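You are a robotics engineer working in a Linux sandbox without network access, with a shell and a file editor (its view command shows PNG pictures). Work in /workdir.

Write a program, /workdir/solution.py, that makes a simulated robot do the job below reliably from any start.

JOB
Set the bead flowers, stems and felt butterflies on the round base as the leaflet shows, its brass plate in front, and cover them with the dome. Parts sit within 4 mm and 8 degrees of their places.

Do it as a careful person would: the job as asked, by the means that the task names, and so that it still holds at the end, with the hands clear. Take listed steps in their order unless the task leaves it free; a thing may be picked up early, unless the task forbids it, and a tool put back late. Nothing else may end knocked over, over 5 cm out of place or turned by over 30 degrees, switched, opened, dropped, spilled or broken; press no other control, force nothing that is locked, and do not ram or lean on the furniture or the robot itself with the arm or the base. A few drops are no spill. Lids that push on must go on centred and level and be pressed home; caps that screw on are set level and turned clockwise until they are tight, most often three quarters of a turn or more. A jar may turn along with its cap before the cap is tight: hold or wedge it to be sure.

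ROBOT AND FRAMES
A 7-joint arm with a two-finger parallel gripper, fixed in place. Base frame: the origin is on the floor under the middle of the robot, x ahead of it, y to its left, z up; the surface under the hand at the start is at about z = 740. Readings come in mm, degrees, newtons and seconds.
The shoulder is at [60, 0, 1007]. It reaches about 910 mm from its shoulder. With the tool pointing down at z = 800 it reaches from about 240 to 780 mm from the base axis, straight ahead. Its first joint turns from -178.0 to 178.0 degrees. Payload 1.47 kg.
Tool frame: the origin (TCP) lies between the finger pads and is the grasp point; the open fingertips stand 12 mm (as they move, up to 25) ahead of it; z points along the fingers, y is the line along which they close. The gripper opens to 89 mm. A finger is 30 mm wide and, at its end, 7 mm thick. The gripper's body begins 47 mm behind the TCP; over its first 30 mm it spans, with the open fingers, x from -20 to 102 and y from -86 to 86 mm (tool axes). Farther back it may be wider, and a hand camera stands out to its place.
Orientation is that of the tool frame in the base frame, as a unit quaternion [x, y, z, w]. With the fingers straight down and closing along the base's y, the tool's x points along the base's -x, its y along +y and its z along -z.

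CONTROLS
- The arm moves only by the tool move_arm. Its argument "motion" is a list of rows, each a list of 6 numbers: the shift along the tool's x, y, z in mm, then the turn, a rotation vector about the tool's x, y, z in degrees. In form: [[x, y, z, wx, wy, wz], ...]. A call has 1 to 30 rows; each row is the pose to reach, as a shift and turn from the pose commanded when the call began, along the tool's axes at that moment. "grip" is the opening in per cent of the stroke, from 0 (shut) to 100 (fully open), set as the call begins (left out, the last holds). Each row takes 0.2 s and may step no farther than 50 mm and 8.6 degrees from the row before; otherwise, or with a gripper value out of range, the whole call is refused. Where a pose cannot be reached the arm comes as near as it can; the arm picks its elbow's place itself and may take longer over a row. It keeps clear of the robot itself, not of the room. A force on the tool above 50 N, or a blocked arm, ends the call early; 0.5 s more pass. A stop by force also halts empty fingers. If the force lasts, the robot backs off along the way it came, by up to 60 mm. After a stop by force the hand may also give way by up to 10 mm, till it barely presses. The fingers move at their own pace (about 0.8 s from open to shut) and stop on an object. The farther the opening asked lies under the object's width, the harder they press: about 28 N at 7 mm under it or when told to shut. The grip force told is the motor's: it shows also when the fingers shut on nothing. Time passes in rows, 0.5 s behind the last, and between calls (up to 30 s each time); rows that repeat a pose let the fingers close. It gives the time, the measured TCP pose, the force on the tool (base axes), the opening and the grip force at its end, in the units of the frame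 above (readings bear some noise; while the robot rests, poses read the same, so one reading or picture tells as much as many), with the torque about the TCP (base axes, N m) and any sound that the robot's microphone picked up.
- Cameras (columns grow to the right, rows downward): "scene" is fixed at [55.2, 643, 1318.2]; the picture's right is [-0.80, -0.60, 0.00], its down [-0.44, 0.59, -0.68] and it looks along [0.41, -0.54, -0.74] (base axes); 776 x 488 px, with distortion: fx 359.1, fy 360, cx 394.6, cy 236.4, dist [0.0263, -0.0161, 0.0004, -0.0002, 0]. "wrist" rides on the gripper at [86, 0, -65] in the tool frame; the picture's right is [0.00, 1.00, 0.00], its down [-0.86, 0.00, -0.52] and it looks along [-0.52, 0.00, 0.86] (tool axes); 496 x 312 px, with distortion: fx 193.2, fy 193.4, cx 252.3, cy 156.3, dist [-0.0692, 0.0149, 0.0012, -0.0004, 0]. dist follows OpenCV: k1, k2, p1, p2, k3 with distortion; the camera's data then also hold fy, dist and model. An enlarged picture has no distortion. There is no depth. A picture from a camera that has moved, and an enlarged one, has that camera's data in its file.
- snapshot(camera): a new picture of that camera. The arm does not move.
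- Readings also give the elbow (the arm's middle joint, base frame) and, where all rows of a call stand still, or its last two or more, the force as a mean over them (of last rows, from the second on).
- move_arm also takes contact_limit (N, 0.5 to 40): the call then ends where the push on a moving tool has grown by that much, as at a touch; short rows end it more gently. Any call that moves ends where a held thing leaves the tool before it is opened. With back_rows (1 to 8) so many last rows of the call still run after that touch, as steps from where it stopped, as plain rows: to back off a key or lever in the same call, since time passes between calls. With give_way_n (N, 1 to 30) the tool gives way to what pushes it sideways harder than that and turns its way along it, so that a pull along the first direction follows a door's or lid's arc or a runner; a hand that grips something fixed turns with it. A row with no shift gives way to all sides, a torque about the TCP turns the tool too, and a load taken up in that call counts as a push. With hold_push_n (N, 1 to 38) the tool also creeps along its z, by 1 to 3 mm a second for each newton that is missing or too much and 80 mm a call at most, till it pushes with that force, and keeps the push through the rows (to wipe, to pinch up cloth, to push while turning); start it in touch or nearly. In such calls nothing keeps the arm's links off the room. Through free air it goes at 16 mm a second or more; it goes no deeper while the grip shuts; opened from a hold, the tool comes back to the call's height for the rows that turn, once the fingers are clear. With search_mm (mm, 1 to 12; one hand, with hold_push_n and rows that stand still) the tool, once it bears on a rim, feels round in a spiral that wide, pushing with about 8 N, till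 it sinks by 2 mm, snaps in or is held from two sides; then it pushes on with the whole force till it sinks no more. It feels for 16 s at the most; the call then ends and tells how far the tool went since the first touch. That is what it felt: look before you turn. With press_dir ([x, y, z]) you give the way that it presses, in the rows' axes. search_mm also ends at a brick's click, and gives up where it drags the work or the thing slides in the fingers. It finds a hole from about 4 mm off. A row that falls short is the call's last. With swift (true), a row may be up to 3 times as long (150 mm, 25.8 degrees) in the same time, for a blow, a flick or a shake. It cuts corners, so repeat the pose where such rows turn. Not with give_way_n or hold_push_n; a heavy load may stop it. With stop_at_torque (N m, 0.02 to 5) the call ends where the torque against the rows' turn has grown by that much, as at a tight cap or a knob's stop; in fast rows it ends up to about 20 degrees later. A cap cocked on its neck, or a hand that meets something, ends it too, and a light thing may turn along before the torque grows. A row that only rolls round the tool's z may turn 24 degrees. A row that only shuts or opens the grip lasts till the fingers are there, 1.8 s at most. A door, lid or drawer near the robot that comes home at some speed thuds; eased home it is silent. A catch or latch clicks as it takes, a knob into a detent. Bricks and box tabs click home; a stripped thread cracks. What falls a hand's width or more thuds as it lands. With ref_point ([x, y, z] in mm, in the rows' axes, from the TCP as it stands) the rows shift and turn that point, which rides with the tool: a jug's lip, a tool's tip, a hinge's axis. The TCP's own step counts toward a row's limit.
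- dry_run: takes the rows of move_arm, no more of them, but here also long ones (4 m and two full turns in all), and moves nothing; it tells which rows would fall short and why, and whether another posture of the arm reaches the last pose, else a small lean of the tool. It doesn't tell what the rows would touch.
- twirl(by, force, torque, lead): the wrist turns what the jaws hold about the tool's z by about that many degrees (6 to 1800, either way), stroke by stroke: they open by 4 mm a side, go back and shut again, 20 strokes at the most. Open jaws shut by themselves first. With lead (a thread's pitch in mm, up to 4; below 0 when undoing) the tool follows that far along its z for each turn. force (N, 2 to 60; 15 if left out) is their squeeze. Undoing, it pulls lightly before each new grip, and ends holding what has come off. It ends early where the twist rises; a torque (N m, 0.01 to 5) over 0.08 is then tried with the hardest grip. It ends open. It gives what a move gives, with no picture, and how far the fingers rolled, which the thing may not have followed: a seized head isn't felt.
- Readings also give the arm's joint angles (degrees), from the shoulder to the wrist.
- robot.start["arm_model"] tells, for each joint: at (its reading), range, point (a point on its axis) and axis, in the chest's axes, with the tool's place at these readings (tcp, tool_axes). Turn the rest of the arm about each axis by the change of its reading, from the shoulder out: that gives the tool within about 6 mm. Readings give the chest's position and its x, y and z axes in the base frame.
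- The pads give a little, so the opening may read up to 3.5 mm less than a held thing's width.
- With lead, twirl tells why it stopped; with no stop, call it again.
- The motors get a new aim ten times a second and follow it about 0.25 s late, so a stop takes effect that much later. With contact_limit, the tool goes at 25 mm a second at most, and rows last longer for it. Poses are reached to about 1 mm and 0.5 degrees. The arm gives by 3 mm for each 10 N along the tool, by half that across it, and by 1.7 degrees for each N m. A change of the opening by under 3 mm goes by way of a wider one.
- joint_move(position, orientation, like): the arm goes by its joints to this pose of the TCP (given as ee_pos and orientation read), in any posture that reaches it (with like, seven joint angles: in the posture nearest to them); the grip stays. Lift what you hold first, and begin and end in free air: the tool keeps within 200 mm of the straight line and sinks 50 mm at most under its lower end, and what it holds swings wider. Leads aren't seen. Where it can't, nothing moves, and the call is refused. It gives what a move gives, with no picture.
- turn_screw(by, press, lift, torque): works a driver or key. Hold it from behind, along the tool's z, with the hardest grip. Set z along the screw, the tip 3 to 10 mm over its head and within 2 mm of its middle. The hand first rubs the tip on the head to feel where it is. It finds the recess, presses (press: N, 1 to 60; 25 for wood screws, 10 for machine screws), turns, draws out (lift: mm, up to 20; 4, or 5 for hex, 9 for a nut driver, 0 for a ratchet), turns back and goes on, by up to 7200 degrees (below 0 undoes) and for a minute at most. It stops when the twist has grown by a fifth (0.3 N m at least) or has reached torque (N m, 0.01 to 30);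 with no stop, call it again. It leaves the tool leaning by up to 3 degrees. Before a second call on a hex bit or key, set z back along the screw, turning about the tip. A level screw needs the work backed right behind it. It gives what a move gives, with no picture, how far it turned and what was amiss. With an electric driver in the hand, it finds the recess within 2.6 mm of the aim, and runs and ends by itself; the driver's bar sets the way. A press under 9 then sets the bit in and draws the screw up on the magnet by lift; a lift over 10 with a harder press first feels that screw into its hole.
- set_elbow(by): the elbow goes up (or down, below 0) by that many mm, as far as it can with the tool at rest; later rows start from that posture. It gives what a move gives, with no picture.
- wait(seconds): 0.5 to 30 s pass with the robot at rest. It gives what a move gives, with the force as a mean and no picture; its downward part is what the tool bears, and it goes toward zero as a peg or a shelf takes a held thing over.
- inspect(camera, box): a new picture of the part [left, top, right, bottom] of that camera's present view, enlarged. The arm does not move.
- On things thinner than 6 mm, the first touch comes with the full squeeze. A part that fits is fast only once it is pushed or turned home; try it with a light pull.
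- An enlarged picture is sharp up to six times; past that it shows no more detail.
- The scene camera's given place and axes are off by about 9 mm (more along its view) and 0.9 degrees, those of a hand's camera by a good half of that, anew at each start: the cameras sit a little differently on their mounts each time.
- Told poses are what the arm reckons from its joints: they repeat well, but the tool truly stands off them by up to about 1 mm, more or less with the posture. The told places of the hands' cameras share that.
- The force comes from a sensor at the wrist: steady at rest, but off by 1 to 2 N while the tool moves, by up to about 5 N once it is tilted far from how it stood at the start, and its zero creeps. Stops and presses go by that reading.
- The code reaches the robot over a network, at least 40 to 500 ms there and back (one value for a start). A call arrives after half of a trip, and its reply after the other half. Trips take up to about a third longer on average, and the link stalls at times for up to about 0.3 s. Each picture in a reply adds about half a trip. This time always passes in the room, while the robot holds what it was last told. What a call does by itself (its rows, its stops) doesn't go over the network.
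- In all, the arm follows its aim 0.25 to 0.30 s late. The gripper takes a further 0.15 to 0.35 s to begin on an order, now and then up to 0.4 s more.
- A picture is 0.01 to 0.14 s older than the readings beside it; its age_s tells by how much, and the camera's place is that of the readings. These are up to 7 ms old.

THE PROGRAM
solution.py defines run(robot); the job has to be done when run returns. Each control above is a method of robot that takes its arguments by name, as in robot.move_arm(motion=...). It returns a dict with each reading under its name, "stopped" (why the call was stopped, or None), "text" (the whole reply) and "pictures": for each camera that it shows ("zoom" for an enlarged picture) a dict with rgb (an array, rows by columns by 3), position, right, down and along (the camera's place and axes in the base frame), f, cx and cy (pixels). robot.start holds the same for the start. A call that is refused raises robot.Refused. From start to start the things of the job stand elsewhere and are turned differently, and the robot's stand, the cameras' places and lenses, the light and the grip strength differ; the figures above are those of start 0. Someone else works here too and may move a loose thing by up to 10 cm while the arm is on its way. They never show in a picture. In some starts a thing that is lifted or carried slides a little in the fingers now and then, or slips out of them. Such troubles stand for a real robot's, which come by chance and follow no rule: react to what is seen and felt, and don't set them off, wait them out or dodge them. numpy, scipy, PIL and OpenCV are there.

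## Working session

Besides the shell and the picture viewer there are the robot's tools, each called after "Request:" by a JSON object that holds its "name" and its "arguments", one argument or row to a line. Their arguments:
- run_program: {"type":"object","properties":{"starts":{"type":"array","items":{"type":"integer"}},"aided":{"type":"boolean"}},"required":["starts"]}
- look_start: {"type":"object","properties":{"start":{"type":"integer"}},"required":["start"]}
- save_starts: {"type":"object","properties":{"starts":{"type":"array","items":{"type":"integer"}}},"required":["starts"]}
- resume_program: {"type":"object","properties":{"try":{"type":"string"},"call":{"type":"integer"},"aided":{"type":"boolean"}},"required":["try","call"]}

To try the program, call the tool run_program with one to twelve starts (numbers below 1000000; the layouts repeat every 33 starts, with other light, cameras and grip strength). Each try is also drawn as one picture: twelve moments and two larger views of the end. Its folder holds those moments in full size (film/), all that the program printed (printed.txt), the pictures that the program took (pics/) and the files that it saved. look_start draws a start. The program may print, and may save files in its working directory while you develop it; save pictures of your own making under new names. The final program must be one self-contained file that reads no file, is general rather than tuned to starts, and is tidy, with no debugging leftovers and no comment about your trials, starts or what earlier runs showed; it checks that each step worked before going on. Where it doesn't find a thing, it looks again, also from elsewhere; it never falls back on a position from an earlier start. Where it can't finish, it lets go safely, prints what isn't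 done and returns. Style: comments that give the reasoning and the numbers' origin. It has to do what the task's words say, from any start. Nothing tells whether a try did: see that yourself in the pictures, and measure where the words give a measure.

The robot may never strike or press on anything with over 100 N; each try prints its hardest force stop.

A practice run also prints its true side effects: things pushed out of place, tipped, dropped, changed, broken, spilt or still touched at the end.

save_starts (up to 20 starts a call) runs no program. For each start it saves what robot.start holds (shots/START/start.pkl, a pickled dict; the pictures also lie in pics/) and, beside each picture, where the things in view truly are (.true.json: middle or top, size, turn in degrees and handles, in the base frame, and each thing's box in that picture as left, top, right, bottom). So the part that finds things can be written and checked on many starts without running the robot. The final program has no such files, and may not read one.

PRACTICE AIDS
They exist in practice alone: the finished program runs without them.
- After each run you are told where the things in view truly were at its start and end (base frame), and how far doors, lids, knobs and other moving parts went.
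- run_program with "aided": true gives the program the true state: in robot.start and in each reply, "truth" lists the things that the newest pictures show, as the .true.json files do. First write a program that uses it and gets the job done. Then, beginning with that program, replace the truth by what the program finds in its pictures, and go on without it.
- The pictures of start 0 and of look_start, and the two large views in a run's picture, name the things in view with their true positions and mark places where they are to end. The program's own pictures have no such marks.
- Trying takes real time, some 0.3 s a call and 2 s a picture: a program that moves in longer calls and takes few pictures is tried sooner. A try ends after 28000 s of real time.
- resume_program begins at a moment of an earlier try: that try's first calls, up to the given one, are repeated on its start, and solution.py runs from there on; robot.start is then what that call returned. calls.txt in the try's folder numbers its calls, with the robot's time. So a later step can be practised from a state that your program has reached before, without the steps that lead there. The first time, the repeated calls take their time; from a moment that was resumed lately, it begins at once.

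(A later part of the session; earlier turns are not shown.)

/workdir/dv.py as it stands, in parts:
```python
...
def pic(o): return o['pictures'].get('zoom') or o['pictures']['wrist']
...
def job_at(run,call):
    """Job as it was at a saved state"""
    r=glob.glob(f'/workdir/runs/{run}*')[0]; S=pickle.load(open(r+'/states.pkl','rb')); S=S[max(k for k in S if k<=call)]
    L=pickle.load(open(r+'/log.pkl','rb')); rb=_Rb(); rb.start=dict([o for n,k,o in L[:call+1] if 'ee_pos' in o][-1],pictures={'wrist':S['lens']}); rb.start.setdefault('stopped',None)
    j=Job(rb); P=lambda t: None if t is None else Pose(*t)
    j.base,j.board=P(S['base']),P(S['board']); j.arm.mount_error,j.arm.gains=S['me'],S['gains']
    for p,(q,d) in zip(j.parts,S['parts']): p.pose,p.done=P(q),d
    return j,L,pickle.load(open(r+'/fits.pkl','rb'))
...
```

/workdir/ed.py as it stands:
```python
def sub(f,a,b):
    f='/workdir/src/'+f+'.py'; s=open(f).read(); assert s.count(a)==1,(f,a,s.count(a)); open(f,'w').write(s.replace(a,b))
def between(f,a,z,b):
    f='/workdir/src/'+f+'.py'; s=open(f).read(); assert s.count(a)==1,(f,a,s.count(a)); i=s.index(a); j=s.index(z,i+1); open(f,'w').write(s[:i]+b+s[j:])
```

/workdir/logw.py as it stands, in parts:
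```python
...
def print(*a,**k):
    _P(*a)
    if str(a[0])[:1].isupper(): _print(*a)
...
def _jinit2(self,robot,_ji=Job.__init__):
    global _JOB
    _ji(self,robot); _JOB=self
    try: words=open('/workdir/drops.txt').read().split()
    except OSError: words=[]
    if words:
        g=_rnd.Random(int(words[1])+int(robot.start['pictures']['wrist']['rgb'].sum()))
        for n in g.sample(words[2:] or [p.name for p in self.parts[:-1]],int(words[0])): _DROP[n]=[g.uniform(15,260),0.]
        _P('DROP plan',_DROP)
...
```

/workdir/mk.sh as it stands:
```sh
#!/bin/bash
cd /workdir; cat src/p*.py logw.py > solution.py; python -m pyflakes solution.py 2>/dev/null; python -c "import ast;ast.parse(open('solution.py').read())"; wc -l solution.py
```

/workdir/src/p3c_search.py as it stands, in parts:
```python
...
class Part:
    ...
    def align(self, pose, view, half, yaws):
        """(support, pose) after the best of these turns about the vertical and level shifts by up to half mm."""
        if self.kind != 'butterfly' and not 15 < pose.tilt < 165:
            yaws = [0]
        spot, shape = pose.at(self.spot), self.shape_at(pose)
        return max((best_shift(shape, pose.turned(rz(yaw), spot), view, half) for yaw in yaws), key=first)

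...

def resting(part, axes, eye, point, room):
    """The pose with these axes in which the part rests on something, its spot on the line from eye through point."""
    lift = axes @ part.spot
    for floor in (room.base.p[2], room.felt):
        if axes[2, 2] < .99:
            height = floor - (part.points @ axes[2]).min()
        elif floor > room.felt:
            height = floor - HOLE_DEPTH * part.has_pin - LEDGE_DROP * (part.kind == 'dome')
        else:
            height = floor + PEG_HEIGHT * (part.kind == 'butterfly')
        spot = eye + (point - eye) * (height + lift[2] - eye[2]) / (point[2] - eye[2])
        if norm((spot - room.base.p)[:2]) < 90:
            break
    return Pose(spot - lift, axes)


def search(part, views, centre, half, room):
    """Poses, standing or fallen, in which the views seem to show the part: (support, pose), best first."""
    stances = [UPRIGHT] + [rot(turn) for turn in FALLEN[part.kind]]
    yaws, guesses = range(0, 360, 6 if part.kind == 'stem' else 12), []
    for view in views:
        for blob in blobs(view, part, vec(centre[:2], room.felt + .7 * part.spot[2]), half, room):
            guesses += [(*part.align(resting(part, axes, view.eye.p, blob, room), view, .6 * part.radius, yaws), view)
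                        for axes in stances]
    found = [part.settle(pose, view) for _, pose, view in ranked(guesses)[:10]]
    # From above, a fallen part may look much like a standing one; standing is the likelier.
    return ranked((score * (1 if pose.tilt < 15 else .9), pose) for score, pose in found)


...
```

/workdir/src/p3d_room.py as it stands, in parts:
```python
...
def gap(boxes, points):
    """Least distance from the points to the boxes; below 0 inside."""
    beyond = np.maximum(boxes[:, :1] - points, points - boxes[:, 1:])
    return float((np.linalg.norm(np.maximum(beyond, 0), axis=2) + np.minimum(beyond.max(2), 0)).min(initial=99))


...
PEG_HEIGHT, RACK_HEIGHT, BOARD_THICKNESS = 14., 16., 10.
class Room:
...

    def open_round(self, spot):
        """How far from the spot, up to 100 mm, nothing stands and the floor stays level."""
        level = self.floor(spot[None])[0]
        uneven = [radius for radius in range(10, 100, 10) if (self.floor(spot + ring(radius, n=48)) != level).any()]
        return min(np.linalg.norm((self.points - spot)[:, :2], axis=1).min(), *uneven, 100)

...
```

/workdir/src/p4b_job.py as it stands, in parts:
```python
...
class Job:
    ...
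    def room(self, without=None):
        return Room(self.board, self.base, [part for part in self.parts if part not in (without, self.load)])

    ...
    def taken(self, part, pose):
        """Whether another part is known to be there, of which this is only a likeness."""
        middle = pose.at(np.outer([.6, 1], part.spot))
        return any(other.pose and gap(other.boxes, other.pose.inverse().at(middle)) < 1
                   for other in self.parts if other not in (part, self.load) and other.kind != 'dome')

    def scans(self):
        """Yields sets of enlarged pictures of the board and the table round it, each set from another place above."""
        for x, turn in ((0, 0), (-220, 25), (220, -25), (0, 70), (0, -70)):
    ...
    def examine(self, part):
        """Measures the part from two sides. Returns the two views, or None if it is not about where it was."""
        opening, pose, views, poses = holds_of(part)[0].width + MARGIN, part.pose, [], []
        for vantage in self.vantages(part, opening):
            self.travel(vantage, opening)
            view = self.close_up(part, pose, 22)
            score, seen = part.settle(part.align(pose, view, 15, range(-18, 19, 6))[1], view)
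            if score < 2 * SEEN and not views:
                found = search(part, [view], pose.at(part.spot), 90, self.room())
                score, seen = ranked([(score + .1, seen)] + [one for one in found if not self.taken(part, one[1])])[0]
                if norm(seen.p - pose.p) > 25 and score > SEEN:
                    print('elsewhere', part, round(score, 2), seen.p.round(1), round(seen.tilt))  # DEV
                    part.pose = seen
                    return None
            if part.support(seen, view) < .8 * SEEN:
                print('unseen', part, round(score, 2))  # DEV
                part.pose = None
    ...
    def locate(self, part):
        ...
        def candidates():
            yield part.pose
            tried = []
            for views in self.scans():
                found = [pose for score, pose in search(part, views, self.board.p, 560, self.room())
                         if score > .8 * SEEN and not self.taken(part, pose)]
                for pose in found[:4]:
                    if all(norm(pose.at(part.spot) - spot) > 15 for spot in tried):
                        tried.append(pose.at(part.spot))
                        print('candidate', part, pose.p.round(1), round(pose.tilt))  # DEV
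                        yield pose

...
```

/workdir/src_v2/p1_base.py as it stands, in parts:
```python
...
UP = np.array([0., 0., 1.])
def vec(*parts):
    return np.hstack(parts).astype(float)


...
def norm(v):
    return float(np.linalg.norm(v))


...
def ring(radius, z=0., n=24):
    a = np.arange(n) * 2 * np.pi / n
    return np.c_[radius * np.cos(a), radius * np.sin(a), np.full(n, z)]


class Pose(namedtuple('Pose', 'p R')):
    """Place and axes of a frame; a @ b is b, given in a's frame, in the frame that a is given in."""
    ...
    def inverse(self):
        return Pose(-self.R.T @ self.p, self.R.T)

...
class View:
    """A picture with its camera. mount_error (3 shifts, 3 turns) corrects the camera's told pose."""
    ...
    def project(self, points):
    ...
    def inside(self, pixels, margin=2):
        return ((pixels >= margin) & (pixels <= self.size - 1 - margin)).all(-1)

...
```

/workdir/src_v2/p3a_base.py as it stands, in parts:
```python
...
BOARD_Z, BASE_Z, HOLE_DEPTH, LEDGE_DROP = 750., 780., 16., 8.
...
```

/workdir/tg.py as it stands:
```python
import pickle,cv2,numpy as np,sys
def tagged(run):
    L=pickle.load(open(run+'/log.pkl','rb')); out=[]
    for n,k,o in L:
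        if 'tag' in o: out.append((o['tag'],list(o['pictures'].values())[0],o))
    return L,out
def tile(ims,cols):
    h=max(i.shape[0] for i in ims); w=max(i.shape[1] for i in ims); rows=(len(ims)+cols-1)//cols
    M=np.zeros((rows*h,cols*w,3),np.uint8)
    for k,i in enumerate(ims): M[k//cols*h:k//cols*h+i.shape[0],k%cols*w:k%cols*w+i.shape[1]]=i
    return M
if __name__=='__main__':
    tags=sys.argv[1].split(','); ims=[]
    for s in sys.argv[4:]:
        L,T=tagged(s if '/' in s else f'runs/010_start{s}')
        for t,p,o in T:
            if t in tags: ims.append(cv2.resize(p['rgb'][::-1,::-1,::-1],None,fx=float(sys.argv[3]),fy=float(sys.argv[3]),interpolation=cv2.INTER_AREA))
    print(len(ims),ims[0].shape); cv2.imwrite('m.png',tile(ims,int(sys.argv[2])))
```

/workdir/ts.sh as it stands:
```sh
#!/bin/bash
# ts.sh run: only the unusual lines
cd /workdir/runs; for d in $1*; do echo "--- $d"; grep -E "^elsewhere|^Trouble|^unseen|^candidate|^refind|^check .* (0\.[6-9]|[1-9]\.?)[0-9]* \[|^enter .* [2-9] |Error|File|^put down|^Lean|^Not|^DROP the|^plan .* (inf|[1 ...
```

View /workdir/m.png

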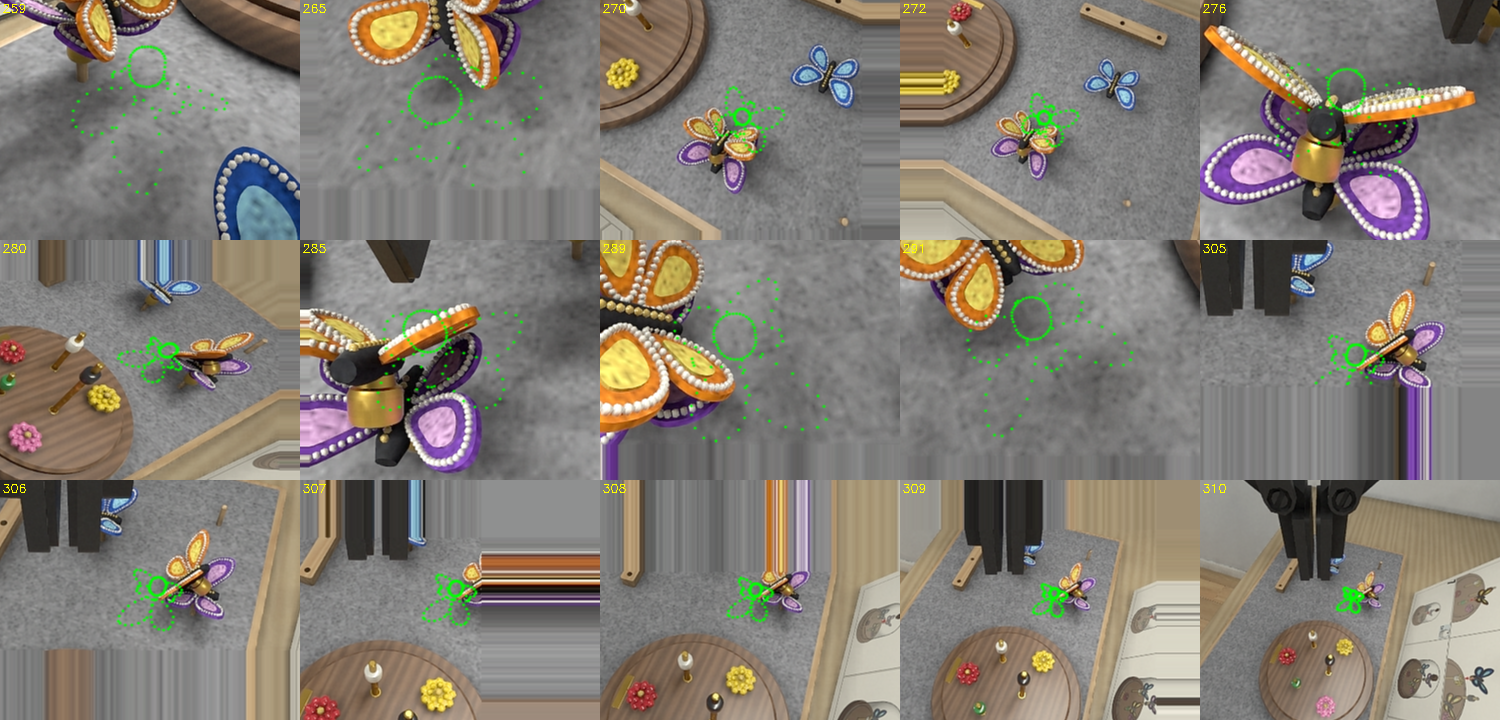

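```bash
cd /workdir && python - <<'E'
from ed import *
between('p3c_search','def resting(','def search(','''def resting(part, axes, eye, point, room):
    """The poses with these axes in which the part rests on something, its spot on the line from eye through point."""
    def at(height):
        return Pose(eye + (point - eye) * (height + lift[2] - eye[2]) / (point[2] - eye[2]) - lift, axes)

    lift, fallen = axes @ part.spot, axes[2, 2] < .99
    for floor in (room.base.p[2], room.felt):
        if fallen:
            height = floor - (part.points @ axes[2]).min()
        elif floor > room.felt:
            height = floor - HOLE_DEPTH * part.has_pin - LEDGE_DROP * (part.kind == 'dome')
        else:
            height = floor + PEG_HEIGHT * (part.kind == 'butterfly')
        if norm((at(height).at(part.spot) - room.base.p)[:2]) < 90:
            break
    # What has fallen may also have come to lie on a rack or on another part.
    raised = [at(height + up) for up in (16, 32) if fallen]
    return [at(height)] + [pose for pose in raised if room.bears(pose.at(part.spot))]


''')
sub('p3c_search',"""            guesses += [(*part.align(resting(part, axes, view.eye.p, blob, room), view, .6 * part.radius, yaws), view)
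                        for axes in stances]
""","""            guesses += [(*part.align(pose, view, .6 * part.radius, yaws), view)
                        for axes in stances for pose in resting(part, axes, view.eye.p, blob, room)]
""")
sub('p3d_room',"    def open_round(",'''    def bears(self, spot):
        """Whether something that stands up from the felt lies close under the spot."""
        around = spot + np.r_[ring(10), ring(25)]
        tops = np.r_[self.points, np.c_[around[:, :2], self.floor(around)]]
        below = spot[2] - tops[:, 2]
        return bool(((np.linalg.norm((tops - spot)[:, :2], axis=1) < 26) & (0 < below) & (below < 25)
                     & (tops[:, 2] > self.felt + 5)).any())

    def open_round(''')
sub('p4b_job',"found = search(part, [view], pose.at(part.spot), 90, self.room())","found = search(part, [view], pose.at(part.spot), 90, self.room(part))")
sub('p4b_job',"search(part, views, self.board.p, 560, self.room())","search(part, views, self.board.p, 560, self.room(part))")
E
cat > t26.py <<'E'
from dv import *
j,L,F=job_at('018_start16',262); part=j.parts[6]; true=vec(290,640,802)
for c in range(255,313):
    if L[c][0]!='inspect': continue
    v=View(pic(L[c][2]),j.arm.mount_error,j.arm.gains); px=v.project(true)
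    if not v.inside(px,10): continue
    t0=time.time(); f=search(part,[v],true,90,j.room(part))
    print(c,[(round(s,2),round(p.tilt),round(norm(p.at(17*UP)-true))) for s,p in f[:3]],round(time.time()-t0,1))
E
python t26.py
```

```text
259 [(0.65, 53, 11), (0.38, 56, 13), (0.33, 3, 30)] 2.7
263 [(0.35, 58, 6), (0.31, 57, 20), (0.29, 50, 21)] 6.2
265 [(0.68, 53, 7), (0.44, 52, 29), (0.4, 54, 27)] 7.1
270 [(0.64, 53, 6), (0.58, 52, 22), (0.51, 53, 38)] 3.4
272 [(0.63, 52, 6), (0.6, 51, 22), (0.53, 53, 38)] 3.8
276 [(0.36, 54, 6), (0.33, 57, 24), (0.31, 59, 6)] 8.2
280 [(0.6, 53, 7), (0.6, 52, 34), (0.58, 52, 62)] 8.4
285 [(0.63, 52, 7), (0.42, 53, 27), (0.41, 49, 8)] 3.5
289 [(0.71, 50, 8), (0.42, 60, 6), (0.41, 53, 25)] 5.7
291 [(0.75, 55, 5), (0.36, 62, 8), (0.34, 1, 22)] 6.6
305 [(0.44, 56, 26), (0.42, 57, 6), (0.41, 55, 47)] 3.2
306 [(0.46, 55, 26), (0.43, 55, 47), (0.42, 57, 6)] 4.6
308 [(0.47, 50, 51), (0.47, 58, 10), (0.45, 58, 30)] 5.3
309 [(0.43, 53, 53), (0.43, 55, 47), (0.42, 58, 5)] 5.8
310 [(0.43, 51, 41), (0.42, 53, 23), (0.4, 50, 41)] 5.2
```

```bash
cd /workdir && python - <<'E'
from ed import *
sub('p4b_job',"""        middle = pose.at(np.outer([.6, 1], part.spot))
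        return any(other.pose and gap(other.boxes, other.pose.inverse().at(middle)) < 1
                   for other in self.parts if other not in (part, self.load) and other.kind != 'dome')
""","""        middle = pose.at(np.outer([.6, 1], part.spot))
        # The glass is seen through, and butterflies, which may lie on one another, differ clearly in colour.
        others = [other for other in self.parts if other not in (part, self.load) and other.pose
                  and other.kind != 'dome' and not other.kind == part.kind == 'butterfly']
        return any(gap(other.boxes, other.pose.inverse().at(middle)) < 1 for other in others)
""")
E
sed -i 's/g.uniform(15,260)/g.uniform(15,200)/' logw.py; sed -i 's/\^DROP the/^nudge|^DROP the/' ts.sh; echo "9 2" > drops.txt; ./mk.sh
```

```text
2011 solution.py
```

Request:
{"name": "run_program", "arguments": {
  "starts": [35,36,37,39,41,44,46,47],
  "aided": true
}}

```text
start 35: the program ran to its end; ended at 1074 s after 562 calls; force stops 0; side effects: none; picture: runs/019_start35/film.png
truly, at the start (base frame, mm): round walnut base middle [520.0, 484.0, 765.0], turned -45.0 degrees; red bead flower middle [569.0, 230.0, 765.0], turned -45.0 degrees; yellow bead flower middle [597.0, 184.0, 765.0], turned 118.0 degrees; pink bead flower middle [508.0, 286.0, 765.0], turned 27.0 degrees; short brass stem middle [272.0, 527.0, 776.0], turned -45.0 degrees; orange felt butterfly middle [354.0, 728.0, 781.0], turned -45.0 degrees; medium brass stem middle [233.0, 566.0, 788.0], turned -45.0 degrees; blue felt butterfly middle [322.0, 612.0, 781.0], turned -45.0 degrees; long brass stem middle [311.0, 488.0, 800.0], turned -45.0 degrees; purple felt butterfly middle [435.0, 647.0, 781.0], turned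 -45.0 degrees; clear display dome middle [693.0, 318.0, 831.0], turned -45.0 degrees; grey bead board middle [484.0, 449.0, 757.0], turned -45.0 degrees
truly, at the end (base frame, mm): round walnut base middle [520.0, 484.0, 765.0], turned -45.0 degrees; red bead flower middle [482.0, 447.0, 780.0], turned -161.0 degrees; yellow bead flower middle [509.0, 544.0, 780.0], turned 131.0 degrees; pink bead flower middle [579.0, 474.0, 780.0], turned 31.0 degrees; short brass stem middle [281.0, 549.0, 756.0], turned 42.0 degrees; orange felt butterfly middle [353.0, 728.0, 781.0], turned -45.0 degrees; medium brass stem middle [481.0, 497.0, 802.0], turned -62.0 degrees; blue felt butterfly middle [481.0, 497.0, 846.0], turned -45.0 degrees; long brass stem middle [535.0, 500.0, 815.0], turned -62.0 degrees; purple felt butterfly middle [536.0, 500.0, 871.0], turned -45.0 degrees; clear display dome middle [693.0, 318.0, 831.0], turned -45.0 degrees; grey bead board middle [484.0, 449.0, 757.0], turned -45.0 degrees; dome display leaflet middle [681.0, 655.0, 873.0], turned -40.0 degrees
Trouble: a move ended early (the held thing left the tool)
Trouble: a move ended early (the held thing left the tool)
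Trouble: a move ended early (the held thing left the tool)
Trouble: a move ended early (the held thing left the tool)
Trouble: the hand has no room to take the short stem
Trouble: the hand has no room to take the short stem
Trouble: the hand has no room to take the short stem
Trouble: the hand has no room to take the short stem
Trouble: the hand has no room to take the short stem
Trouble: the hand has no room to take the short stem
Trouble: a move ended early (the held thing left the tool)
Trouble: a move ended early (the held thing left the tool)
Trouble: a move ended early (the held thing left the tool)
Trouble: a move ended early (the held thing left the tool)
Not done: the short stem, the orange butterfly, the dome

start 36: the program ran to its end; ended at 1150 s after 579 calls; force stops 0; side effects: none; picture: runs/019_start36/film.png
truly, at the start (base frame, mm): round walnut base middle [449.0, 343.0, 765.0], turned -45.0 degrees; red bead flower middle [499.0, 88.0, 765.0], turned -45.0 degrees; yellow bead flower middle [544.0, 43.0, 765.0], turned -45.0 degrees; pink bead flower middle [442.0, 142.0, 765.0], turned 179.0 degrees; short brass stem middle [201.0, 385.0, 776.0], turned -45.0 degrees; orange felt butterfly middle [283.0, 587.0, 781.0], turned -45.0 degrees; medium brass stem middle [163.0, 424.0, 788.0], turned -45.0 degrees; blue felt butterfly middle [251.0, 470.0, 781.0], turned -45.0 degrees; long brass stem middle [240.0, 347.0, 800.0], turned -45.0 degrees; purple felt butterfly middle [364.0, 506.0, 781.0], turned -45.0 degrees; clear display dome middle [622.0, 177.0, 831.0], turned -45.0 degrees
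truly, at the end (base frame, mm): round walnut base middle [450.0, 342.0, 765.0], turned -45.0 degrees; red bead flower middle [413.0, 305.0, 780.0], turned -119.0 degrees; yellow bead flower middle [440.0, 402.0, 780.0], turned 31.0 degrees; pink bead flower middle [511.0, 332.0, 780.0], turned -151.0 degrees; short brass stem middle [463.0, 304.0, 790.0], turned -16.0 degrees; orange felt butterfly middle [464.0, 305.0, 822.0], turned -46.0 degrees; medium brass stem middle [334.0, 411.0, 756.0], turned -57.0 degrees; blue felt butterfly middle [251.0, 470.0, 781.0], turned -45.0 degrees; purple felt butterfly middle [466.0, 358.0, 871.0], turned -45.0 degrees; clear display dome middle [622.0, 177.0, 831.0], turned -45.0 degrees; grey bead board middle [414.0, 308.0, 757.0], turned -45.0 degrees; dome display leaflet middle [661.0, 465.0, 873.0], turned -43.0 degrees
Trouble: a move ended early (the held thing left the tool)
Trouble: a move ended early (the held thing left the tool)
Trouble: a move ended early (the held thing left the tool)
Trouble: a move ended early (the held thing left the tool)
Trouble: a move ended early (the held thing left the tool)
Trouble: the fingers met something beside the medium stem
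Trouble: the fingers met something beside the medium stem
Trouble: the fingers met something beside the medium stem
Trouble: the fingers met something beside the medium stem
Trouble: the fingers met something beside the medium stem
Trouble: a move ended early (stopped in row 4: the held thing left the tool; the commanded pose is now the measured one)
Trouble: a move ended early (the held thing left the tool)
Trouble: a move ended early (the held thing left the tool)
Trouble: a move ended early (the held thing left the tool)
Not done: the medium stem, the blue butterfly, the dome

start 37: the program ran to its end; ended at 404 s after 346 calls; force stops 0; side effects: dome flower yellow is still touched; picture: runs/019_start37/film.png
truly, at the start (base frame, mm): round walnut base middle [399.0, 460.0, 765.0], turned 47.0 degrees; red bead flower middle [499.0, 230.0, 765.0], turned -45.0 degrees; yellow bead flower middle [544.0, 184.0, 765.0], turned -45.0 degrees; pink bead flower middle [453.0, 276.0, 765.0], turned -45.0 degrees; short brass stem middle [202.0, 527.0, 776.0], turned -45.0 degrees; orange felt butterfly middle [283.0, 728.0, 781.0], turned -45.0 degrees; medium brass stem middle [163.0, 566.0, 788.0], turned -45.0 degrees; blue felt butterfly middle [251.0, 612.0, 781.0], turned -45.0 degrees; long brass stem middle [240.0, 488.0, 800.0], turned -45.0 degrees; purple felt butterfly middle [364.0, 647.0, 781.0], turned -45.0 degrees; clear display dome middle [622.0, 318.0, 831.0], turned -45.0 degrees
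truly, at the end (base frame, mm): round walnut base middle [399.0, 460.0, 765.0], turned 47.0 degrees; red bead flower middle [437.0, 423.0, 780.0], turned -12.0 degrees; yellow bead flower middle [219.0, 100.0, 1429.0], turned -65.0 degrees; pink bead flower middle [453.0, 276.0, 765.0], turned -45.0 degrees; short brass stem middle [202.0, 527.0, 776.0], turned -45.0 degrees; orange felt butterfly middle [283.0, 728.0, 781.0], turned -45.0 degrees; medium brass stem middle [163.0, 566.0, 788.0], turned -45.0 degrees; blue felt butterfly middle [251.0, 612.0, 781.0], turned -45.0 degrees; long brass stem middle [240.0, 488.0, 800.0], turned -45.0 degrees; purple felt butterfly middle [364.0, 647.0, 781.0], turned -45.0 degrees; clear display dome middle [622.0, 318.0, 831.0], turned -45.0 degrees
oved
Trouble in getting clear: the arm refused a move: row 1 steps farther than a row can; nothing moved
Trouble in getting clear: the arm refused a move: row 1 steps farther than a row can; nothing moved
Trouble: there is no free place for the yellow flower
Trouble in getting clear: the arm refused a move: row 1 steps farther than a row can; nothing moved
Trouble in getting clear: the arm refused a move: row 1 steps farther than a row can; nothing moved
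Trouble in getting clear: the arm refused a move: row 1 steps farther than a row can; nothing moved
Trouble: there is no free place for the yellow flower
Trouble in getting clear: the arm refused a move: row 1 steps farther than a row can; nothing moved
Trouble in getting clear: the arm refused a move: row 1 steps farther than a row can; nothing moved
Trouble in getting clear: the arm refused a move: row 1 steps farther than a row can; nothing moved
Trouble: there is no free place for the yellow flower
Trouble in getting clear: the arm refused a move: row 1 steps farther than a row can; nothing moved
Trouble in getting clear: the arm refused a move: row 1 steps farther than a row can; nothing moved
Trouble in getting clear: the arm refused a move: row 1 steps farther than a row can; nothing moved
Trouble: there is no free place for the yellow flower
Trouble in getting clear: the arm refused a move: row 1 steps farther than a row can; nothing moved
Trouble in getting clear: the arm refused a move: row 1 steps farther than a row can; nothing moved
Trouble in getting clear: the arm refused a move: row 1 steps farther than a row can; nothing moved
Trouble: there is no free place for the yellow flower
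Trouble in getting clear: the arm refused a move: row 1 steps farther than a row can; nothing moved
Trouble in getting clear: the arm refused a move: row 1 steps farther than a row can; nothing moved
Trouble in getting clear: the arm refused a move: row 1 steps farther than a row can; nothing moved
Trouble: there is no clear way
Trouble in getting clear: the arm refused a move: row 1 steps farther than a row can; nothing moved
Trouble in getting clear: the arm refused a move: row 1 steps farther than a row can; nothing moved
Trouble in getting clear: the arm refused a move: row 1 steps farther than a row can; nothing moved
Not done: the yellow flower, the pink flower, the short stem, the medium stem, the long stem, the orange butterfly, the blue butterfly, the purple butterfly, the dome, the base's plate in front

start 39: the program ran to its end; ended at 374 s after 345 calls; force stops 0; side effects: dome flower red is still touched; picture: runs/019_start39/film.png
truly, at the start (base frame, mm): round walnut base middle [414.0, 378.0, 765.0], turned -45.0 degrees; red bead flower middle [470.0, 140.0, 765.0], turned 120.0 degrees; yellow bead flower middle [509.0, 78.0, 765.0], turned -45.0 degrees; pink bead flower middle [417.0, 170.0, 765.0], turned -45.0 degrees; short brass stem middle [166.0, 421.0, 776.0], turned -45.0 degrees; orange felt butterfly middle [248.0, 622.0, 781.0], turned -45.0 degrees; medium brass stem middle [127.0, 460.0, 788.0], turned -45.0 degrees; blue felt butterfly middle [216.0, 506.0, 781.0], turned -45.0 degrees; long brass stem middle [205.0, 382.0, 800.0], turned -45.0 degrees; purple felt butterfly middle [329.0, 541.0, 781.0], turned -45.0 degrees; clear display dome middle [587.0, 212.0, 831.0], turned -45.0 degrees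; grey bead board middle [378.0, 343.0, 757.0], turned -45.0 degrees; dome display leaflet middle [567.0, 560.0, 873.0], turned -50.0 degrees
truly, at the end (base frame, mm): round walnut base middle [414.0, 378.0, 765.0], turned -45.0 degrees; red bead flower middle [359.0, 176.0, 1388.0], turned 156.0 degrees; yellow bead flower middle [509.0, 78.0, 765.0], turned -45.0 degrees; pink bead flower middle [417.0, 170.0, 765.0], turned -45.0 degrees; short brass stem middle [166.0, 421.0, 776.0], turned -45.0 degrees; orange felt butterfly middle [248.0, 622.0, 781.0], turned -45.0 degrees; medium brass stem middle [127.0, 460.0, 788.0], turned -45.0 degrees; blue felt butterfly middle [216.0, 506.0, 781.0], turned -45.0 degrees; long brass stem middle [205.0, 382.0, 800.0], turned -45.0 degrees; purple felt butterfly middle [329.0, 541.0, 781.0], turned -45.0 degrees; clear display dome middle [587.0, 212.0, 831.0], turned -45.0 degrees
hing moved
Trouble in getting clear: the arm refused a move: row 22 steps farther than a row can; nothing moved
Trouble in getting clear: the arm refused a move: row 22 steps farther than a row can; nothing moved
Trouble: there is no free place for the red flower
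Trouble in getting clear: the arm refused a move: row 22 steps farther than a row can; nothing moved
Trouble in getting clear: the arm refused a move: row 22 steps farther than a row can; nothing moved
Trouble in getting clear: the arm refused a move: row 22 steps farther than a row can; nothing moved
Trouble: there is no free place for the red flower
Trouble in getting clear: the arm refused a move: row 22 steps farther than a row can; nothing moved
Trouble in getting clear: the arm refused a move: row 22 steps farther than a row can; nothing moved
Trouble in getting clear: the arm refused a move: row 22 steps farther than a row can; nothing moved
Trouble: there is no free place for the red flower
Trouble in getting clear: the arm refused a move: row 22 steps farther than a row can; nothing moved
Trouble in getting clear: the arm refused a move: row 22 steps farther than a row can; nothing moved
Trouble in getting clear: the arm refused a move: row 22 steps farther than a row can; nothing moved
Trouble: there is no free place for the red flower
Trouble in getting clear: the arm refused a move: row 22 steps farther than a row can; nothing moved
Trouble in getting clear: the arm refused a move: row 22 steps farther than a row can; nothing moved
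Trouble in getting clear: the arm refused a move: row 22 steps farther than a row can; nothing moved
Trouble: there is no free place for the red flower
Trouble in getting clear: the arm refused a move: row 22 steps farther than a row can; nothing moved
Trouble in getting clear: the arm refused a move: row 22 steps farther than a row can; nothing moved
Trouble in getting clear: the arm refused a move: row 22 steps farther than a row can; nothing moved
Trouble: there is no clear way
Trouble in getting clear: the arm refused a move: row 22 steps farther than a row can; nothing moved
Trouble in getting clear: the arm refused a move: row 22 steps farther than a row can; nothing moved
Trouble in getting clear: the arm refused a move: row 22 steps farther than a row can; nothing moved
Not done: the red flower, the yellow flower, the pink flower, the short stem, the medium stem, the long stem, the orange butterfly, the blue butterfly, the purple butterfly, the dome

start 41: the program ran to its end; ended at 329 s after 338 calls; force stops 0; side effects: dome flower red is still touched; picture: runs/019_start41/film.png
truly, at the start (base frame, mm): round walnut base middle [387.0, 437.0, 765.0], turned -146.0 degrees; red bead flower middle [463.0, 194.0, 765.0], turned -45.0 degrees; yellow bead flower middle [509.0, 148.0, 765.0], turned -45.0 degrees; pink bead flower middle [417.0, 240.0, 765.0], turned -45.0 degrees; short brass stem middle [166.0, 491.0, 776.0], turned -45.0 degrees; orange felt butterfly middle [248.0, 693.0, 781.0], turned -45.0 degrees; medium brass stem middle [127.0, 530.0, 788.0], turned -45.0 degrees; blue felt butterfly middle [216.0, 576.0, 781.0], turned -45.0 degrees; long brass stem middle [205.0, 453.0, 800.0], turned -45.0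 degrees; purple felt butterfly middle [329.0, 612.0, 781.0], turned -45.0 degrees; clear display dome middle [587.0, 283.0, 831.0], turned -45.0 degrees; grey bead board middle [378.0, 414.0, 757.0], turned -45.0 degrees; dome display leaflet middle [545.0, 646.0, 873.0], turned -43.0 degrees
truly, at the end (base frame, mm): round walnut base middle [387.0, 437.0, 765.0], turned -146.0 degrees; red bead flower middle [250.0, 127.0, 1427.0], turned 104.0 degrees; yellow bead flower middle [509.0, 148.0, 765.0], turned -45.0 degrees; pink bead flower middle [417.0, 240.0, 765.0], turned -45.0 degrees; short brass stem middle [166.0, 491.0, 776.0], turned -45.0 degrees; orange felt butterfly middle [248.0, 693.0, 781.0], turned -45.0 degrees; medium brass stem middle [127.0, 530.0, 788.0], turned -45.0 degrees; blue felt butterfly middle [216.0, 576.0, 781.0], turned -45.0 degrees; long brass stem middle [205.0, 453.0, 800.0], turned -45.0 degrees; purple felt butterfly middle [329.0, 612.0, 781.0], turned -45.0 degrees; clear display dome middle [587.0, 283.0, 831.0], turned -45.0 degrees
ved
Trouble in getting clear: the arm refused a move: row 1 steps farther than a row can; nothing moved
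Trouble in getting clear: the arm refused a move: row 1 steps farther than a row can; nothing moved
Trouble: there is no free place for the red flower
Trouble in getting clear: the arm refused a move: row 1 steps farther than a row can; nothing moved
Trouble in getting clear: the arm refused a move: row 1 steps farther than a row can; nothing moved
Trouble in getting clear: the arm refused a move: row 1 steps farther than a row can; nothing moved
Trouble: there is no free place for the red flower
Trouble in getting clear: the arm refused a move: row 1 steps farther than a row can; nothing moved
Trouble in getting clear: the arm refused a move: row 1 steps farther than a row can; nothing moved
Trouble in getting clear: the arm refused a move: row 1 steps farther than a row can; nothing moved
Trouble: there is no free place for the red flower
Trouble in getting clear: the arm refused a move: row 1 steps farther than a row can; nothing moved
Trouble in getting clear: the arm refused a move: row 1 steps farther than a row can; nothing moved
Trouble in getting clear: the arm refused a move: row 1 steps farther than a row can; nothing moved
Trouble: there is no free place for the red flower
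Trouble in getting clear: the arm refused a move: row 1 steps farther than a row can; nothing moved
Trouble in getting clear: the arm refused a move: row 1 steps farther than a row can; nothing moved
Trouble in getting clear: the arm refused a move: row 1 steps farther than a row can; nothing moved
Trouble: there is no free place for the red flower
Trouble in getting clear: the arm refused a move: row 1 steps farther than a row can; nothing moved
Trouble in getting clear: the arm refused a move: row 1 steps farther than a row can; nothing moved
Trouble in getting clear: the arm refused a move: row 1 steps farther than a row can; nothing moved
Trouble: there is no clear way
Trouble in getting clear: the arm refused a move: row 1 steps farther than a row can; nothing moved
Trouble in getting clear: the arm refused a move: row 1 steps farther than a row can; nothing moved
Trouble in getting clear: the arm refused a move: row 1 steps farther than a row can; nothing moved
Not done: the red flower, the yellow flower, the pink flower, the short stem, the medium stem, the long stem, the orange butterfly, the blue butterfly, the purple butterfly, the dome, the base's plate in front

start 44: the program ran to its end; ended at 1715 s after 819 calls; force stops 0; side effects: none; picture: runs/019_start44/film.png
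truly, at the start (base frame, mm): round walnut base middle [484.0, 520.0, 765.0], turned -45.0 degrees; red bead flower middle [534.0, 265.0, 765.0], turned -45.0 degrees; yellow bead flower middle [567.0, 209.0, 765.0], turned -148.0 degrees; pink bead flower middle [488.0, 311.0, 765.0], turned -45.0 degrees; short brass stem middle [237.0, 562.0, 776.0], turned -45.0 degrees; orange felt butterfly middle [318.0, 764.0, 781.0], turned -45.0 degrees; medium brass stem middle [198.0, 601.0, 788.0], turned -45.0 degrees; blue felt butterfly middle [286.0, 647.0, 781.0], turned -45.0 degrees; long brass stem middle [276.0, 523.0, 800.0], turned -45.0 degrees; purple felt butterfly middle [399.0, 682.0, 781.0], turned -45.0 degrees; clear display dome middle [658.0, 354.0, 831.0], turned -45.0 degrees; grey bead board middle [449.0, 484.0, 757.0], turned -45.0 degrees
truly, at the end (base frame, mm): round walnut base middle [484.0, 519.0, 765.0], turned -45.0 degrees; red bead flower middle [446.0, 482.0, 780.0], turned 147.0 degrees; yellow bead flower middle [474.0, 579.0, 780.0], turned -126.0 degrees; pink bead flower middle [544.0, 509.0, 780.0], turned -44.0 degrees; short brass stem middle [497.0, 481.0, 790.0], turned -43.0 degrees; orange felt butterfly middle [363.0, 763.0, 765.0], turned -15.0 degrees; medium brass stem middle [446.0, 532.0, 802.0], turned -138.0 degrees; blue felt butterfly middle [446.0, 532.0, 846.0], turned -45.0 degrees; long brass stem middle [500.0, 535.0, 815.0], turned 160.0 degrees; purple felt butterfly middle [500.0, 535.0, 871.0], turned -45.0 degrees; clear display dome middle [658.0, 354.0, 831.0], turned -45.0 degrees; grey bead board middle [449.0, 484.0, 757.0], turned -45.0 degrees; dome display leaflet middle [680.0, 648.0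, 873.0], turned -44.0 degrees
Trouble: a move ended early (the held thing left the tool)
Trouble: a move ended early (the held thing left the tool)
Trouble: a move ended early (the held thing left the tool)
Trouble: a move ended early (the held thing left the tool)
Trouble: a move ended early (the held thing left the tool)
Trouble: a move ended early (the held thing left the tool)
Trouble: a move ended early (the held thing left the tool)
Trouble: the hand has no room to take the orange butterfly
Trouble: the hand has no room to take the orange butterfly
Trouble: the hand has no room to take the orange butterfly
Trouble: the hand has no room to take the orange butterfly
Trouble: the hand has no room to take the orange butterfly
Trouble: the hand has no room to take the orange butterfly
Trouble: a move ended early (the held thing left the tool)
Trouble: a move ended early (the held thing left the tool)
Not done: the orange butterfly, the dome

start 46: the program ran to its end; ended at 1354 s after 596 calls; force stops 0; side effects: none; picture: runs/019_start46/film.png
truly, at the start (base frame, mm): round walnut base middle [484.0, 449.0, 765.0], turned -45.0 degrees; red bead flower middle [534.0, 195.0, 765.0], turned -45.0 degrees; yellow bead flower middle [580.0, 149.0, 765.0], turned -45.0 degrees; pink bead flower middle [498.0, 250.0, 765.0], turned -7.0 degrees; short brass stem middle [237.0, 491.0, 776.0], turned -45.0 degrees; orange felt butterfly middle [318.0, 693.0, 781.0], turned -45.0 degrees; medium brass stem middle [198.0, 530.0, 788.0], turned -45.0 degrees; blue felt butterfly middle [286.0, 576.0, 781.0], turned -45.0 degrees; long brass stem middle [276.0, 453.0, 800.0], turned -45.0 degrees; purple felt butterfly middle [400.0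, 612.0, 781.0], turned -45.0 degrees; clear display dome middle [658.0, 283.0, 831.0], turned -45.0 degrees; grey bead board middle [449.0, 414.0, 757.0], turned -45.0 degrees
truly, at the end (base frame, mm): round walnut base middle [484.0, 449.0, 765.0], turned -45.0 degrees; red bead flower middle [447.0, 411.0, 780.0], turned -45.0 degrees; yellow bead flower middle [473.0, 509.0, 780.0], turned -62.0 degrees; pink bead flower middle [544.0, 438.0, 780.0], turned 13.0 degrees; orange felt butterfly middle [497.0, 411.0, 822.0], turned -45.0 degrees; medium brass stem middle [250.0, 520.0, 756.0], turned -96.0 degrees; blue felt butterfly middle [286.0, 576.0, 781.0], turned -45.0 degrees; long brass stem middle [323.0, 487.0, 755.0], turned -101.0 degrees; purple felt butterfly middle [400.0, 612.0, 781.0], turned -45.0 degrees; clear display dome middle [658.0, 283.0, 831.0], turned -45.0 degrees; grey bead board middle [449.0, 414.0, 757.0], turned -45.0 degrees; dome display leaflet middle [689.0, 573.0, 873.0], turned -44.0 degrees
Trouble: a move ended early (the held thing left the tool)
Trouble: a move ended early (the held thing left the tool)
Trouble: a move ended early (the held thing left the tool)
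Trouble: a move ended early (the held thing left the tool)
Trouble: a move ended early (the held thing left the tool)
Trouble: the fingers met something beside the medium stem
Trouble: the fingers met something beside the medium stem
Trouble: the fingers met something beside the medium stem
Trouble: the fingers met something beside the medium stem
Trouble: the fingers met something beside the medium stem
Trouble: the fingers met something beside the medium stem
Trouble: a move ended early (the held thing left the tool)
Trouble: the fingers shut to 5.9 mm on the long stem, which is 13.4 mm wide
Trouble: the hand has no room to take the long stem
Trouble: the fingers shut to 0.0 mm on the long stem, which is 13.4 mm wide
Trouble: the hand has no room to take the long stem
Trouble: the hand has no room to take the long stem
Trouble: the hand has no room to take the long stem
Trouble: a move ended early (the held thing left the tool)
Not done: the medium stem, the long stem, the blue butterfly, the purple butterfly, the dome

start 47: the program ran to its end; ended at 1562 s after 827 calls; force stops 0; side effects: none; picture: runs/019_start47/film.png
truly, at the start (base frame, mm): round walnut base middle [393.0, 375.0, 765.0], turned 137.0 degrees; red bead flower middle [498.0, 159.0, 765.0], turned -45.0 degrees; yellow bead flower middle [561.0, 103.0, 765.0], turned 85.0 degrees; pink bead flower middle [453.0, 205.0, 765.0], turned -45.0 degrees; short brass stem middle [205.0, 471.0, 776.0], turned 43.0 degrees; orange felt butterfly middle [283.0, 658.0, 781.0], turned -45.0 degrees; medium brass stem middle [163.0, 495.0, 788.0], turned -45.0 degrees; blue felt butterfly middle [251.0, 541.0, 781.0], turned -45.0 degrees; long brass stem middle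 [240.0, 417.0, 800.0], turned -45.0 degrees; purple felt butterfly middle [364.0, 576.0, 781.0], turned -45.0 degrees; clear display dome middle [622.0, 248.0, 831.0], turned -45.0 degrees; grey bead board middle [414.0, 378.0, 757.0], turned -45.0 degrees
truly, at the end (base frame, mm): round walnut base middle [393.0, 375.0, 765.0], turned -45.0 degrees; red bead flower middle [356.0, 337.0, 780.0], turned 144.0 degrees; yellow bead flower middle [382.0, 436.0, 780.0], turned -65.0 degrees; pink bead flower middle [453.0, 365.0, 780.0], turned 144.0 degrees; short brass stem middle [406.0, 337.0, 790.0], turned -39.0 degrees; orange felt butterfly middle [347.0, 679.0, 764.0], turned 17.0 degrees; medium brass stem middle [355.0, 388.0, 802.0], turned 53.0 degrees; blue felt butterfly middle [202.0, 543.0, 765.0], turned 157.0 degrees; long brass stem middle [409.0, 391.0, 815.0], turned -120.0 degrees; purple felt butterfly middle [364.0, 576.0, 781.0], turned -45.0 degrees; clear display dome middle [622.0, 248.0, 831.0], turned -45.0 degrees; grey bead board middle [414.0, 378.0, 757.0], turned -45.0 degrees
clear: a move ended early (it fell short)
Trouble in getting clear: a move ended early (it fell short)
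Trouble: a move ended early (it fell short)
Trouble in getting clear: a move ended early (it fell short)
Trouble in getting clear: a move ended early (it fell short)
Trouble in getting clear: a move ended early (it fell short)
Trouble: a move ended early (it fell short)
Trouble in getting clear: a move ended early (it fell short)
Trouble in getting clear: a move ended early (it fell short)
Trouble in getting clear: a move ended early (it fell short)
Trouble: a move ended early (it fell short)
Trouble in getting clear: a move ended early (it fell short)
Trouble in getting clear: a move ended early (it fell short)
Trouble in getting clear: a move ended early (it fell short)
Trouble: a move ended early (it fell short)
Trouble in getting clear: a move ended early (it fell short)
Trouble in getting clear: a move ended early (it fell short)
Trouble in getting clear: a move ended early (it fell short)
Trouble: a move ended early (it fell short)
Trouble in getting clear: a move ended early (it fell short)
Trouble in getting clear: a move ended early (it fell short)
Trouble in getting clear: a move ended early (it fell short)
Trouble: a move ended early (it fell short)
Trouble in getting clear: a move ended early (it fell short)
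Trouble in getting clear: a move ended early (it fell short)
Trouble in getting clear: a move ended early (it fell short)
Trouble: a move ended early (it fell short)
Trouble in getting clear: a move ended early (it fell short)
Trouble in getting clear: a move ended early (it fell short)
Trouble in getting clear: a move ended early (it fell short)
Trouble: a move ended early (it fell short)
Trouble in getting clear: a move ended early (it fell short)
Trouble in getting clear: a move ended early (it fell short)
Trouble in getting clear: a move ended early (it fell short)
Trouble: a move ended early (it fell short)
Trouble in getting clear: a move ended early (it fell short)
Trouble in getting clear: a move ended early (it fell short)
Trouble in getting clear: a move ended early (it fell short)
Trouble: a move ended early (it fell short)
Trouble in getting clear: a move ended early (it fell short)
Trouble in getting clear: a move ended early (it fell short)
Trouble in getting clear: a move ended early (it fell short)
Trouble: a move ended early (it fell short)
Not done: the orange butterfly, the blue butterfly, the purple butterfly, the dome
```

```bash
cd /workdir; for s in 37 39 41; do echo "--- $s"; grep -n "refused" runs/019_start$s/trace.txt | head -1; n=$(grep -n "refused" runs/019_start$s/trace.txt | head -1 | cut -d: -f1); sed -n "$((n-16)),$((n+3))p" runs/019_start$s/trace.txt | cut -c1-150; done
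```

```text
--- 37
245:Trouble in getting clear: the arm refused a move: row 1 steps farther than a row can; nothing moved
== recover  after call 144
  [145] move 1 t=290.1 p=[506.2, 286.4, 1322.9] F=[0.7, -0.2, -0.3] w=30.7 j=[17, 12, 28, 50, -17, 98, -159] grip=0.0 
  [146] move 12 t=293.2 p=[455.0, 253.3, 1363.6] F=[0.8, -0.1, -0.6] w=30.7 j=[15, 5, 27, 49, -14, 105, -161] 
Trouble in getting clear: there is no free place for the yellow flower
== recover  after call 146
  [147] move 1 t=294.2 p=[455.2, 253.1, 1363.6] F=[0.6, -0.2, -0.4] w=30.7 j=[15, 5, 27, 49, -14, 105, -161] grip=0.0 
  [148] move 14 t=297.6 p=[379.8, 204.2, 1403.9] F=[0.8, -0.2, 0.0] w=30.7 j=[12, -5, 24, 50, -7, 113, -164] 
Trouble in getting clear: there is no free place for the yellow flower
== set_part the yellow flower after call 148
Trouble: there is no free place for the yellow flower
== recover  after call 148
  [149] move 1 t=298.9 p=[379.9, 204.5, 1403.8] F=[0.7, 0.0, -0.1] w=30.7 j=[12, -5, 24, 50, -7, 113, -164] grip=0.0 
  [150] move 21 t=303.8 p=[213.9, 98.8, 1444.1] F=[0.7, -0.5, -0.3] w=30.7 j=[16, -22, 10, 47, -2, 131, -171] 
Trouble in getting clear: there is no free place for the yellow flower
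== recover  after call 150
  [151] move 1 t=304.8 p=[213.9, 98.6, 1444.0] F=[0.5, -0.1, 0.0] w=30.7 j=[16, -22, 10, 47, -2, 131, -171] grip=0.0 
Trouble in getting clear: the arm refused a move: row 1 steps farther than a row can; nothing moved
== recover  after call 151
  [152] move 1 t=305.8 p=[213.9, 98.6, 1444.0] F=[0.4, -0.1, 0.0] w=30.7 j=[16, -22, 10, 47, -2, 131, -171] grip=0.0 
Trouble in getting clear: the arm refused a move: row 1 steps farther than a row can; nothing moved
--- 39
199:Trouble in getting clear: the arm refused a move: row 22 steps farther than a row can; nothing moved
== recover  after call 117
  [118] move 1 t=259.8 p=[436.2, 219.8, 1287.4] F=[0.1, 0.1, 0.0] w=30.8 j=[23, -12, 8, 82, -3, 91, -37] grip=0.0 
  [119] move 7 t=261.8 p=[436.4, 219.8, 1326.8] F=[-0.1, 0.2, 0.1] w=30.8 j=[24, -6, 8, 68, -4, 99, -36] 
Trouble in getting clear: there is no free place for the red flower
== recover  after call 119
  [120] move 1 t=262.8 p=[436.5, 219.6, 1327.0] F=[0.0, 0.3, -0.1] w=30.8 j=[24, -6, 8, 68, -4, 99, -36] grip=0.0 
  [121] move 7 t=264.8 p=[436.7, 219.8, 1367.6] F=[0.0, 0.4, 0.0] w=30.8 j=[25, 4, 10, 46, -7, 111, -36] 
Trouble in getting clear: there is no free place for the red flower
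== recover  after call 121
  [122] move 1 t=265.8 p=[436.5, 219.6, 1367.7] F=[0.1, 0.4, -0.2] w=30.8 j=[25, 4, 10, 46, -7, 111, -36] grip=0.0 
  [123] move 15 t=269.4 p=[350.1, 169.9, 1408.1] F=[0.0, 0.2, -0.1] w=30.8 j=[24, -6, 9, 46, -5, 121, -37] 
Trouble in getting clear: there is no free place for the red flower
== set_part the red flower after call 123
Trouble: there is no free place for the red flower
== recover  after call 123
  [124] move 1 t=270.6 p=[350.4, 170.1, 1407.9] F=[0.2, 0.3, 0.0] w=30.8 j=[24, -6, 9, 46, -5, 121, -37] grip=0.0 
Trouble in getting clear: the arm refused a move: row 22 steps farther than a row can; nothing moved
== recover  after call 124
  [125] move 1 t=271.5 p=[350.4, 170.1, 1407.9] F=[0.2, 0.3, -0.1] w=30.8 j=[24, -6, 9, 46, -5, 121, -37] grip=0.0 
Trouble in getting clear: the arm refused a move: row 22 steps farther than a row can; nothing moved
--- 41
173:Trouble in getting clear: the arm refused a move: row 1 steps farther than a row can; nothing moved
== recover  after call 94
  [95] move 1 t=199.2 p=[459.0, 266.9, 1325.0] F=[-0.2, -0.3, 0.0] w=30.8 j=[36, -7, 5, 75, -16, 87, -150] grip=0.0 
  [96] move 7 t=201.3 p=[459.4, 267.5, 1365.0] F=[0.0, -0.2, -0.5] w=30.8 j=[36, 0, 6, 58, -17, 96, -152] 
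Trouble in getting clear: there is no free place for the red flower
== recover  after call 96
  [97] move 1 t=202.3 p=[459.4, 267.2, 1365.0] F=[-0.2, -0.2, -0.4] w=30.8 j=[36, 0, 6, 58, -17, 96, -152] grip=0.0 
  [98] move 12 t=205.3 p=[402.7, 229.7, 1405.1] F=[-0.2, -0.4, -0.1] w=30.8 j=[37, -5, 7, 54, -18, 105, -153] 
Trouble in getting clear: there is no free place for the red flower
== set_part the red flower after call 98
Trouble: there is no free place for the red flower
== recover  after call 98
  [99] move 1 t=206.6 p=[402.9, 229.7, 1405.2] F=[-0.1, -0.4, -0.1] w=30.8 j=[37, -5, 7, 54, -18, 105, -153] grip=0.0 
  [100] move 20 t=211.2 p=[248.4, 127.2, 1445.6] F=[0.0, -0.2, 0.1] w=30.8 j=[40, -23, 9, 56, -19, 122, -154] 
Trouble in getting clear: there is no free place for the red flower
== recover  after call 100
  [101] move 1 t=212.3 p=[248.8, 127.3, 1445.4] F=[0.0, -0.2, 0.1] w=30.8 j=[40, -23, 9, 56, -19, 122, -154] grip=0.0 
Trouble in getting clear: the arm refused a move: row 1 steps farther than a row can; nothing moved
== recover  after call 101
  [102] move 1 t=213.2 p=[248.8, 127.3, 1445.4] F=[0.1, -0.2, 0.0] w=30.8 j=[40, -23, 9, 56, -19, 122, -154] grip=0.0 
Trouble in getting clear: the arm refused a move: row 1 steps farther than a row can; nothing moved
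```

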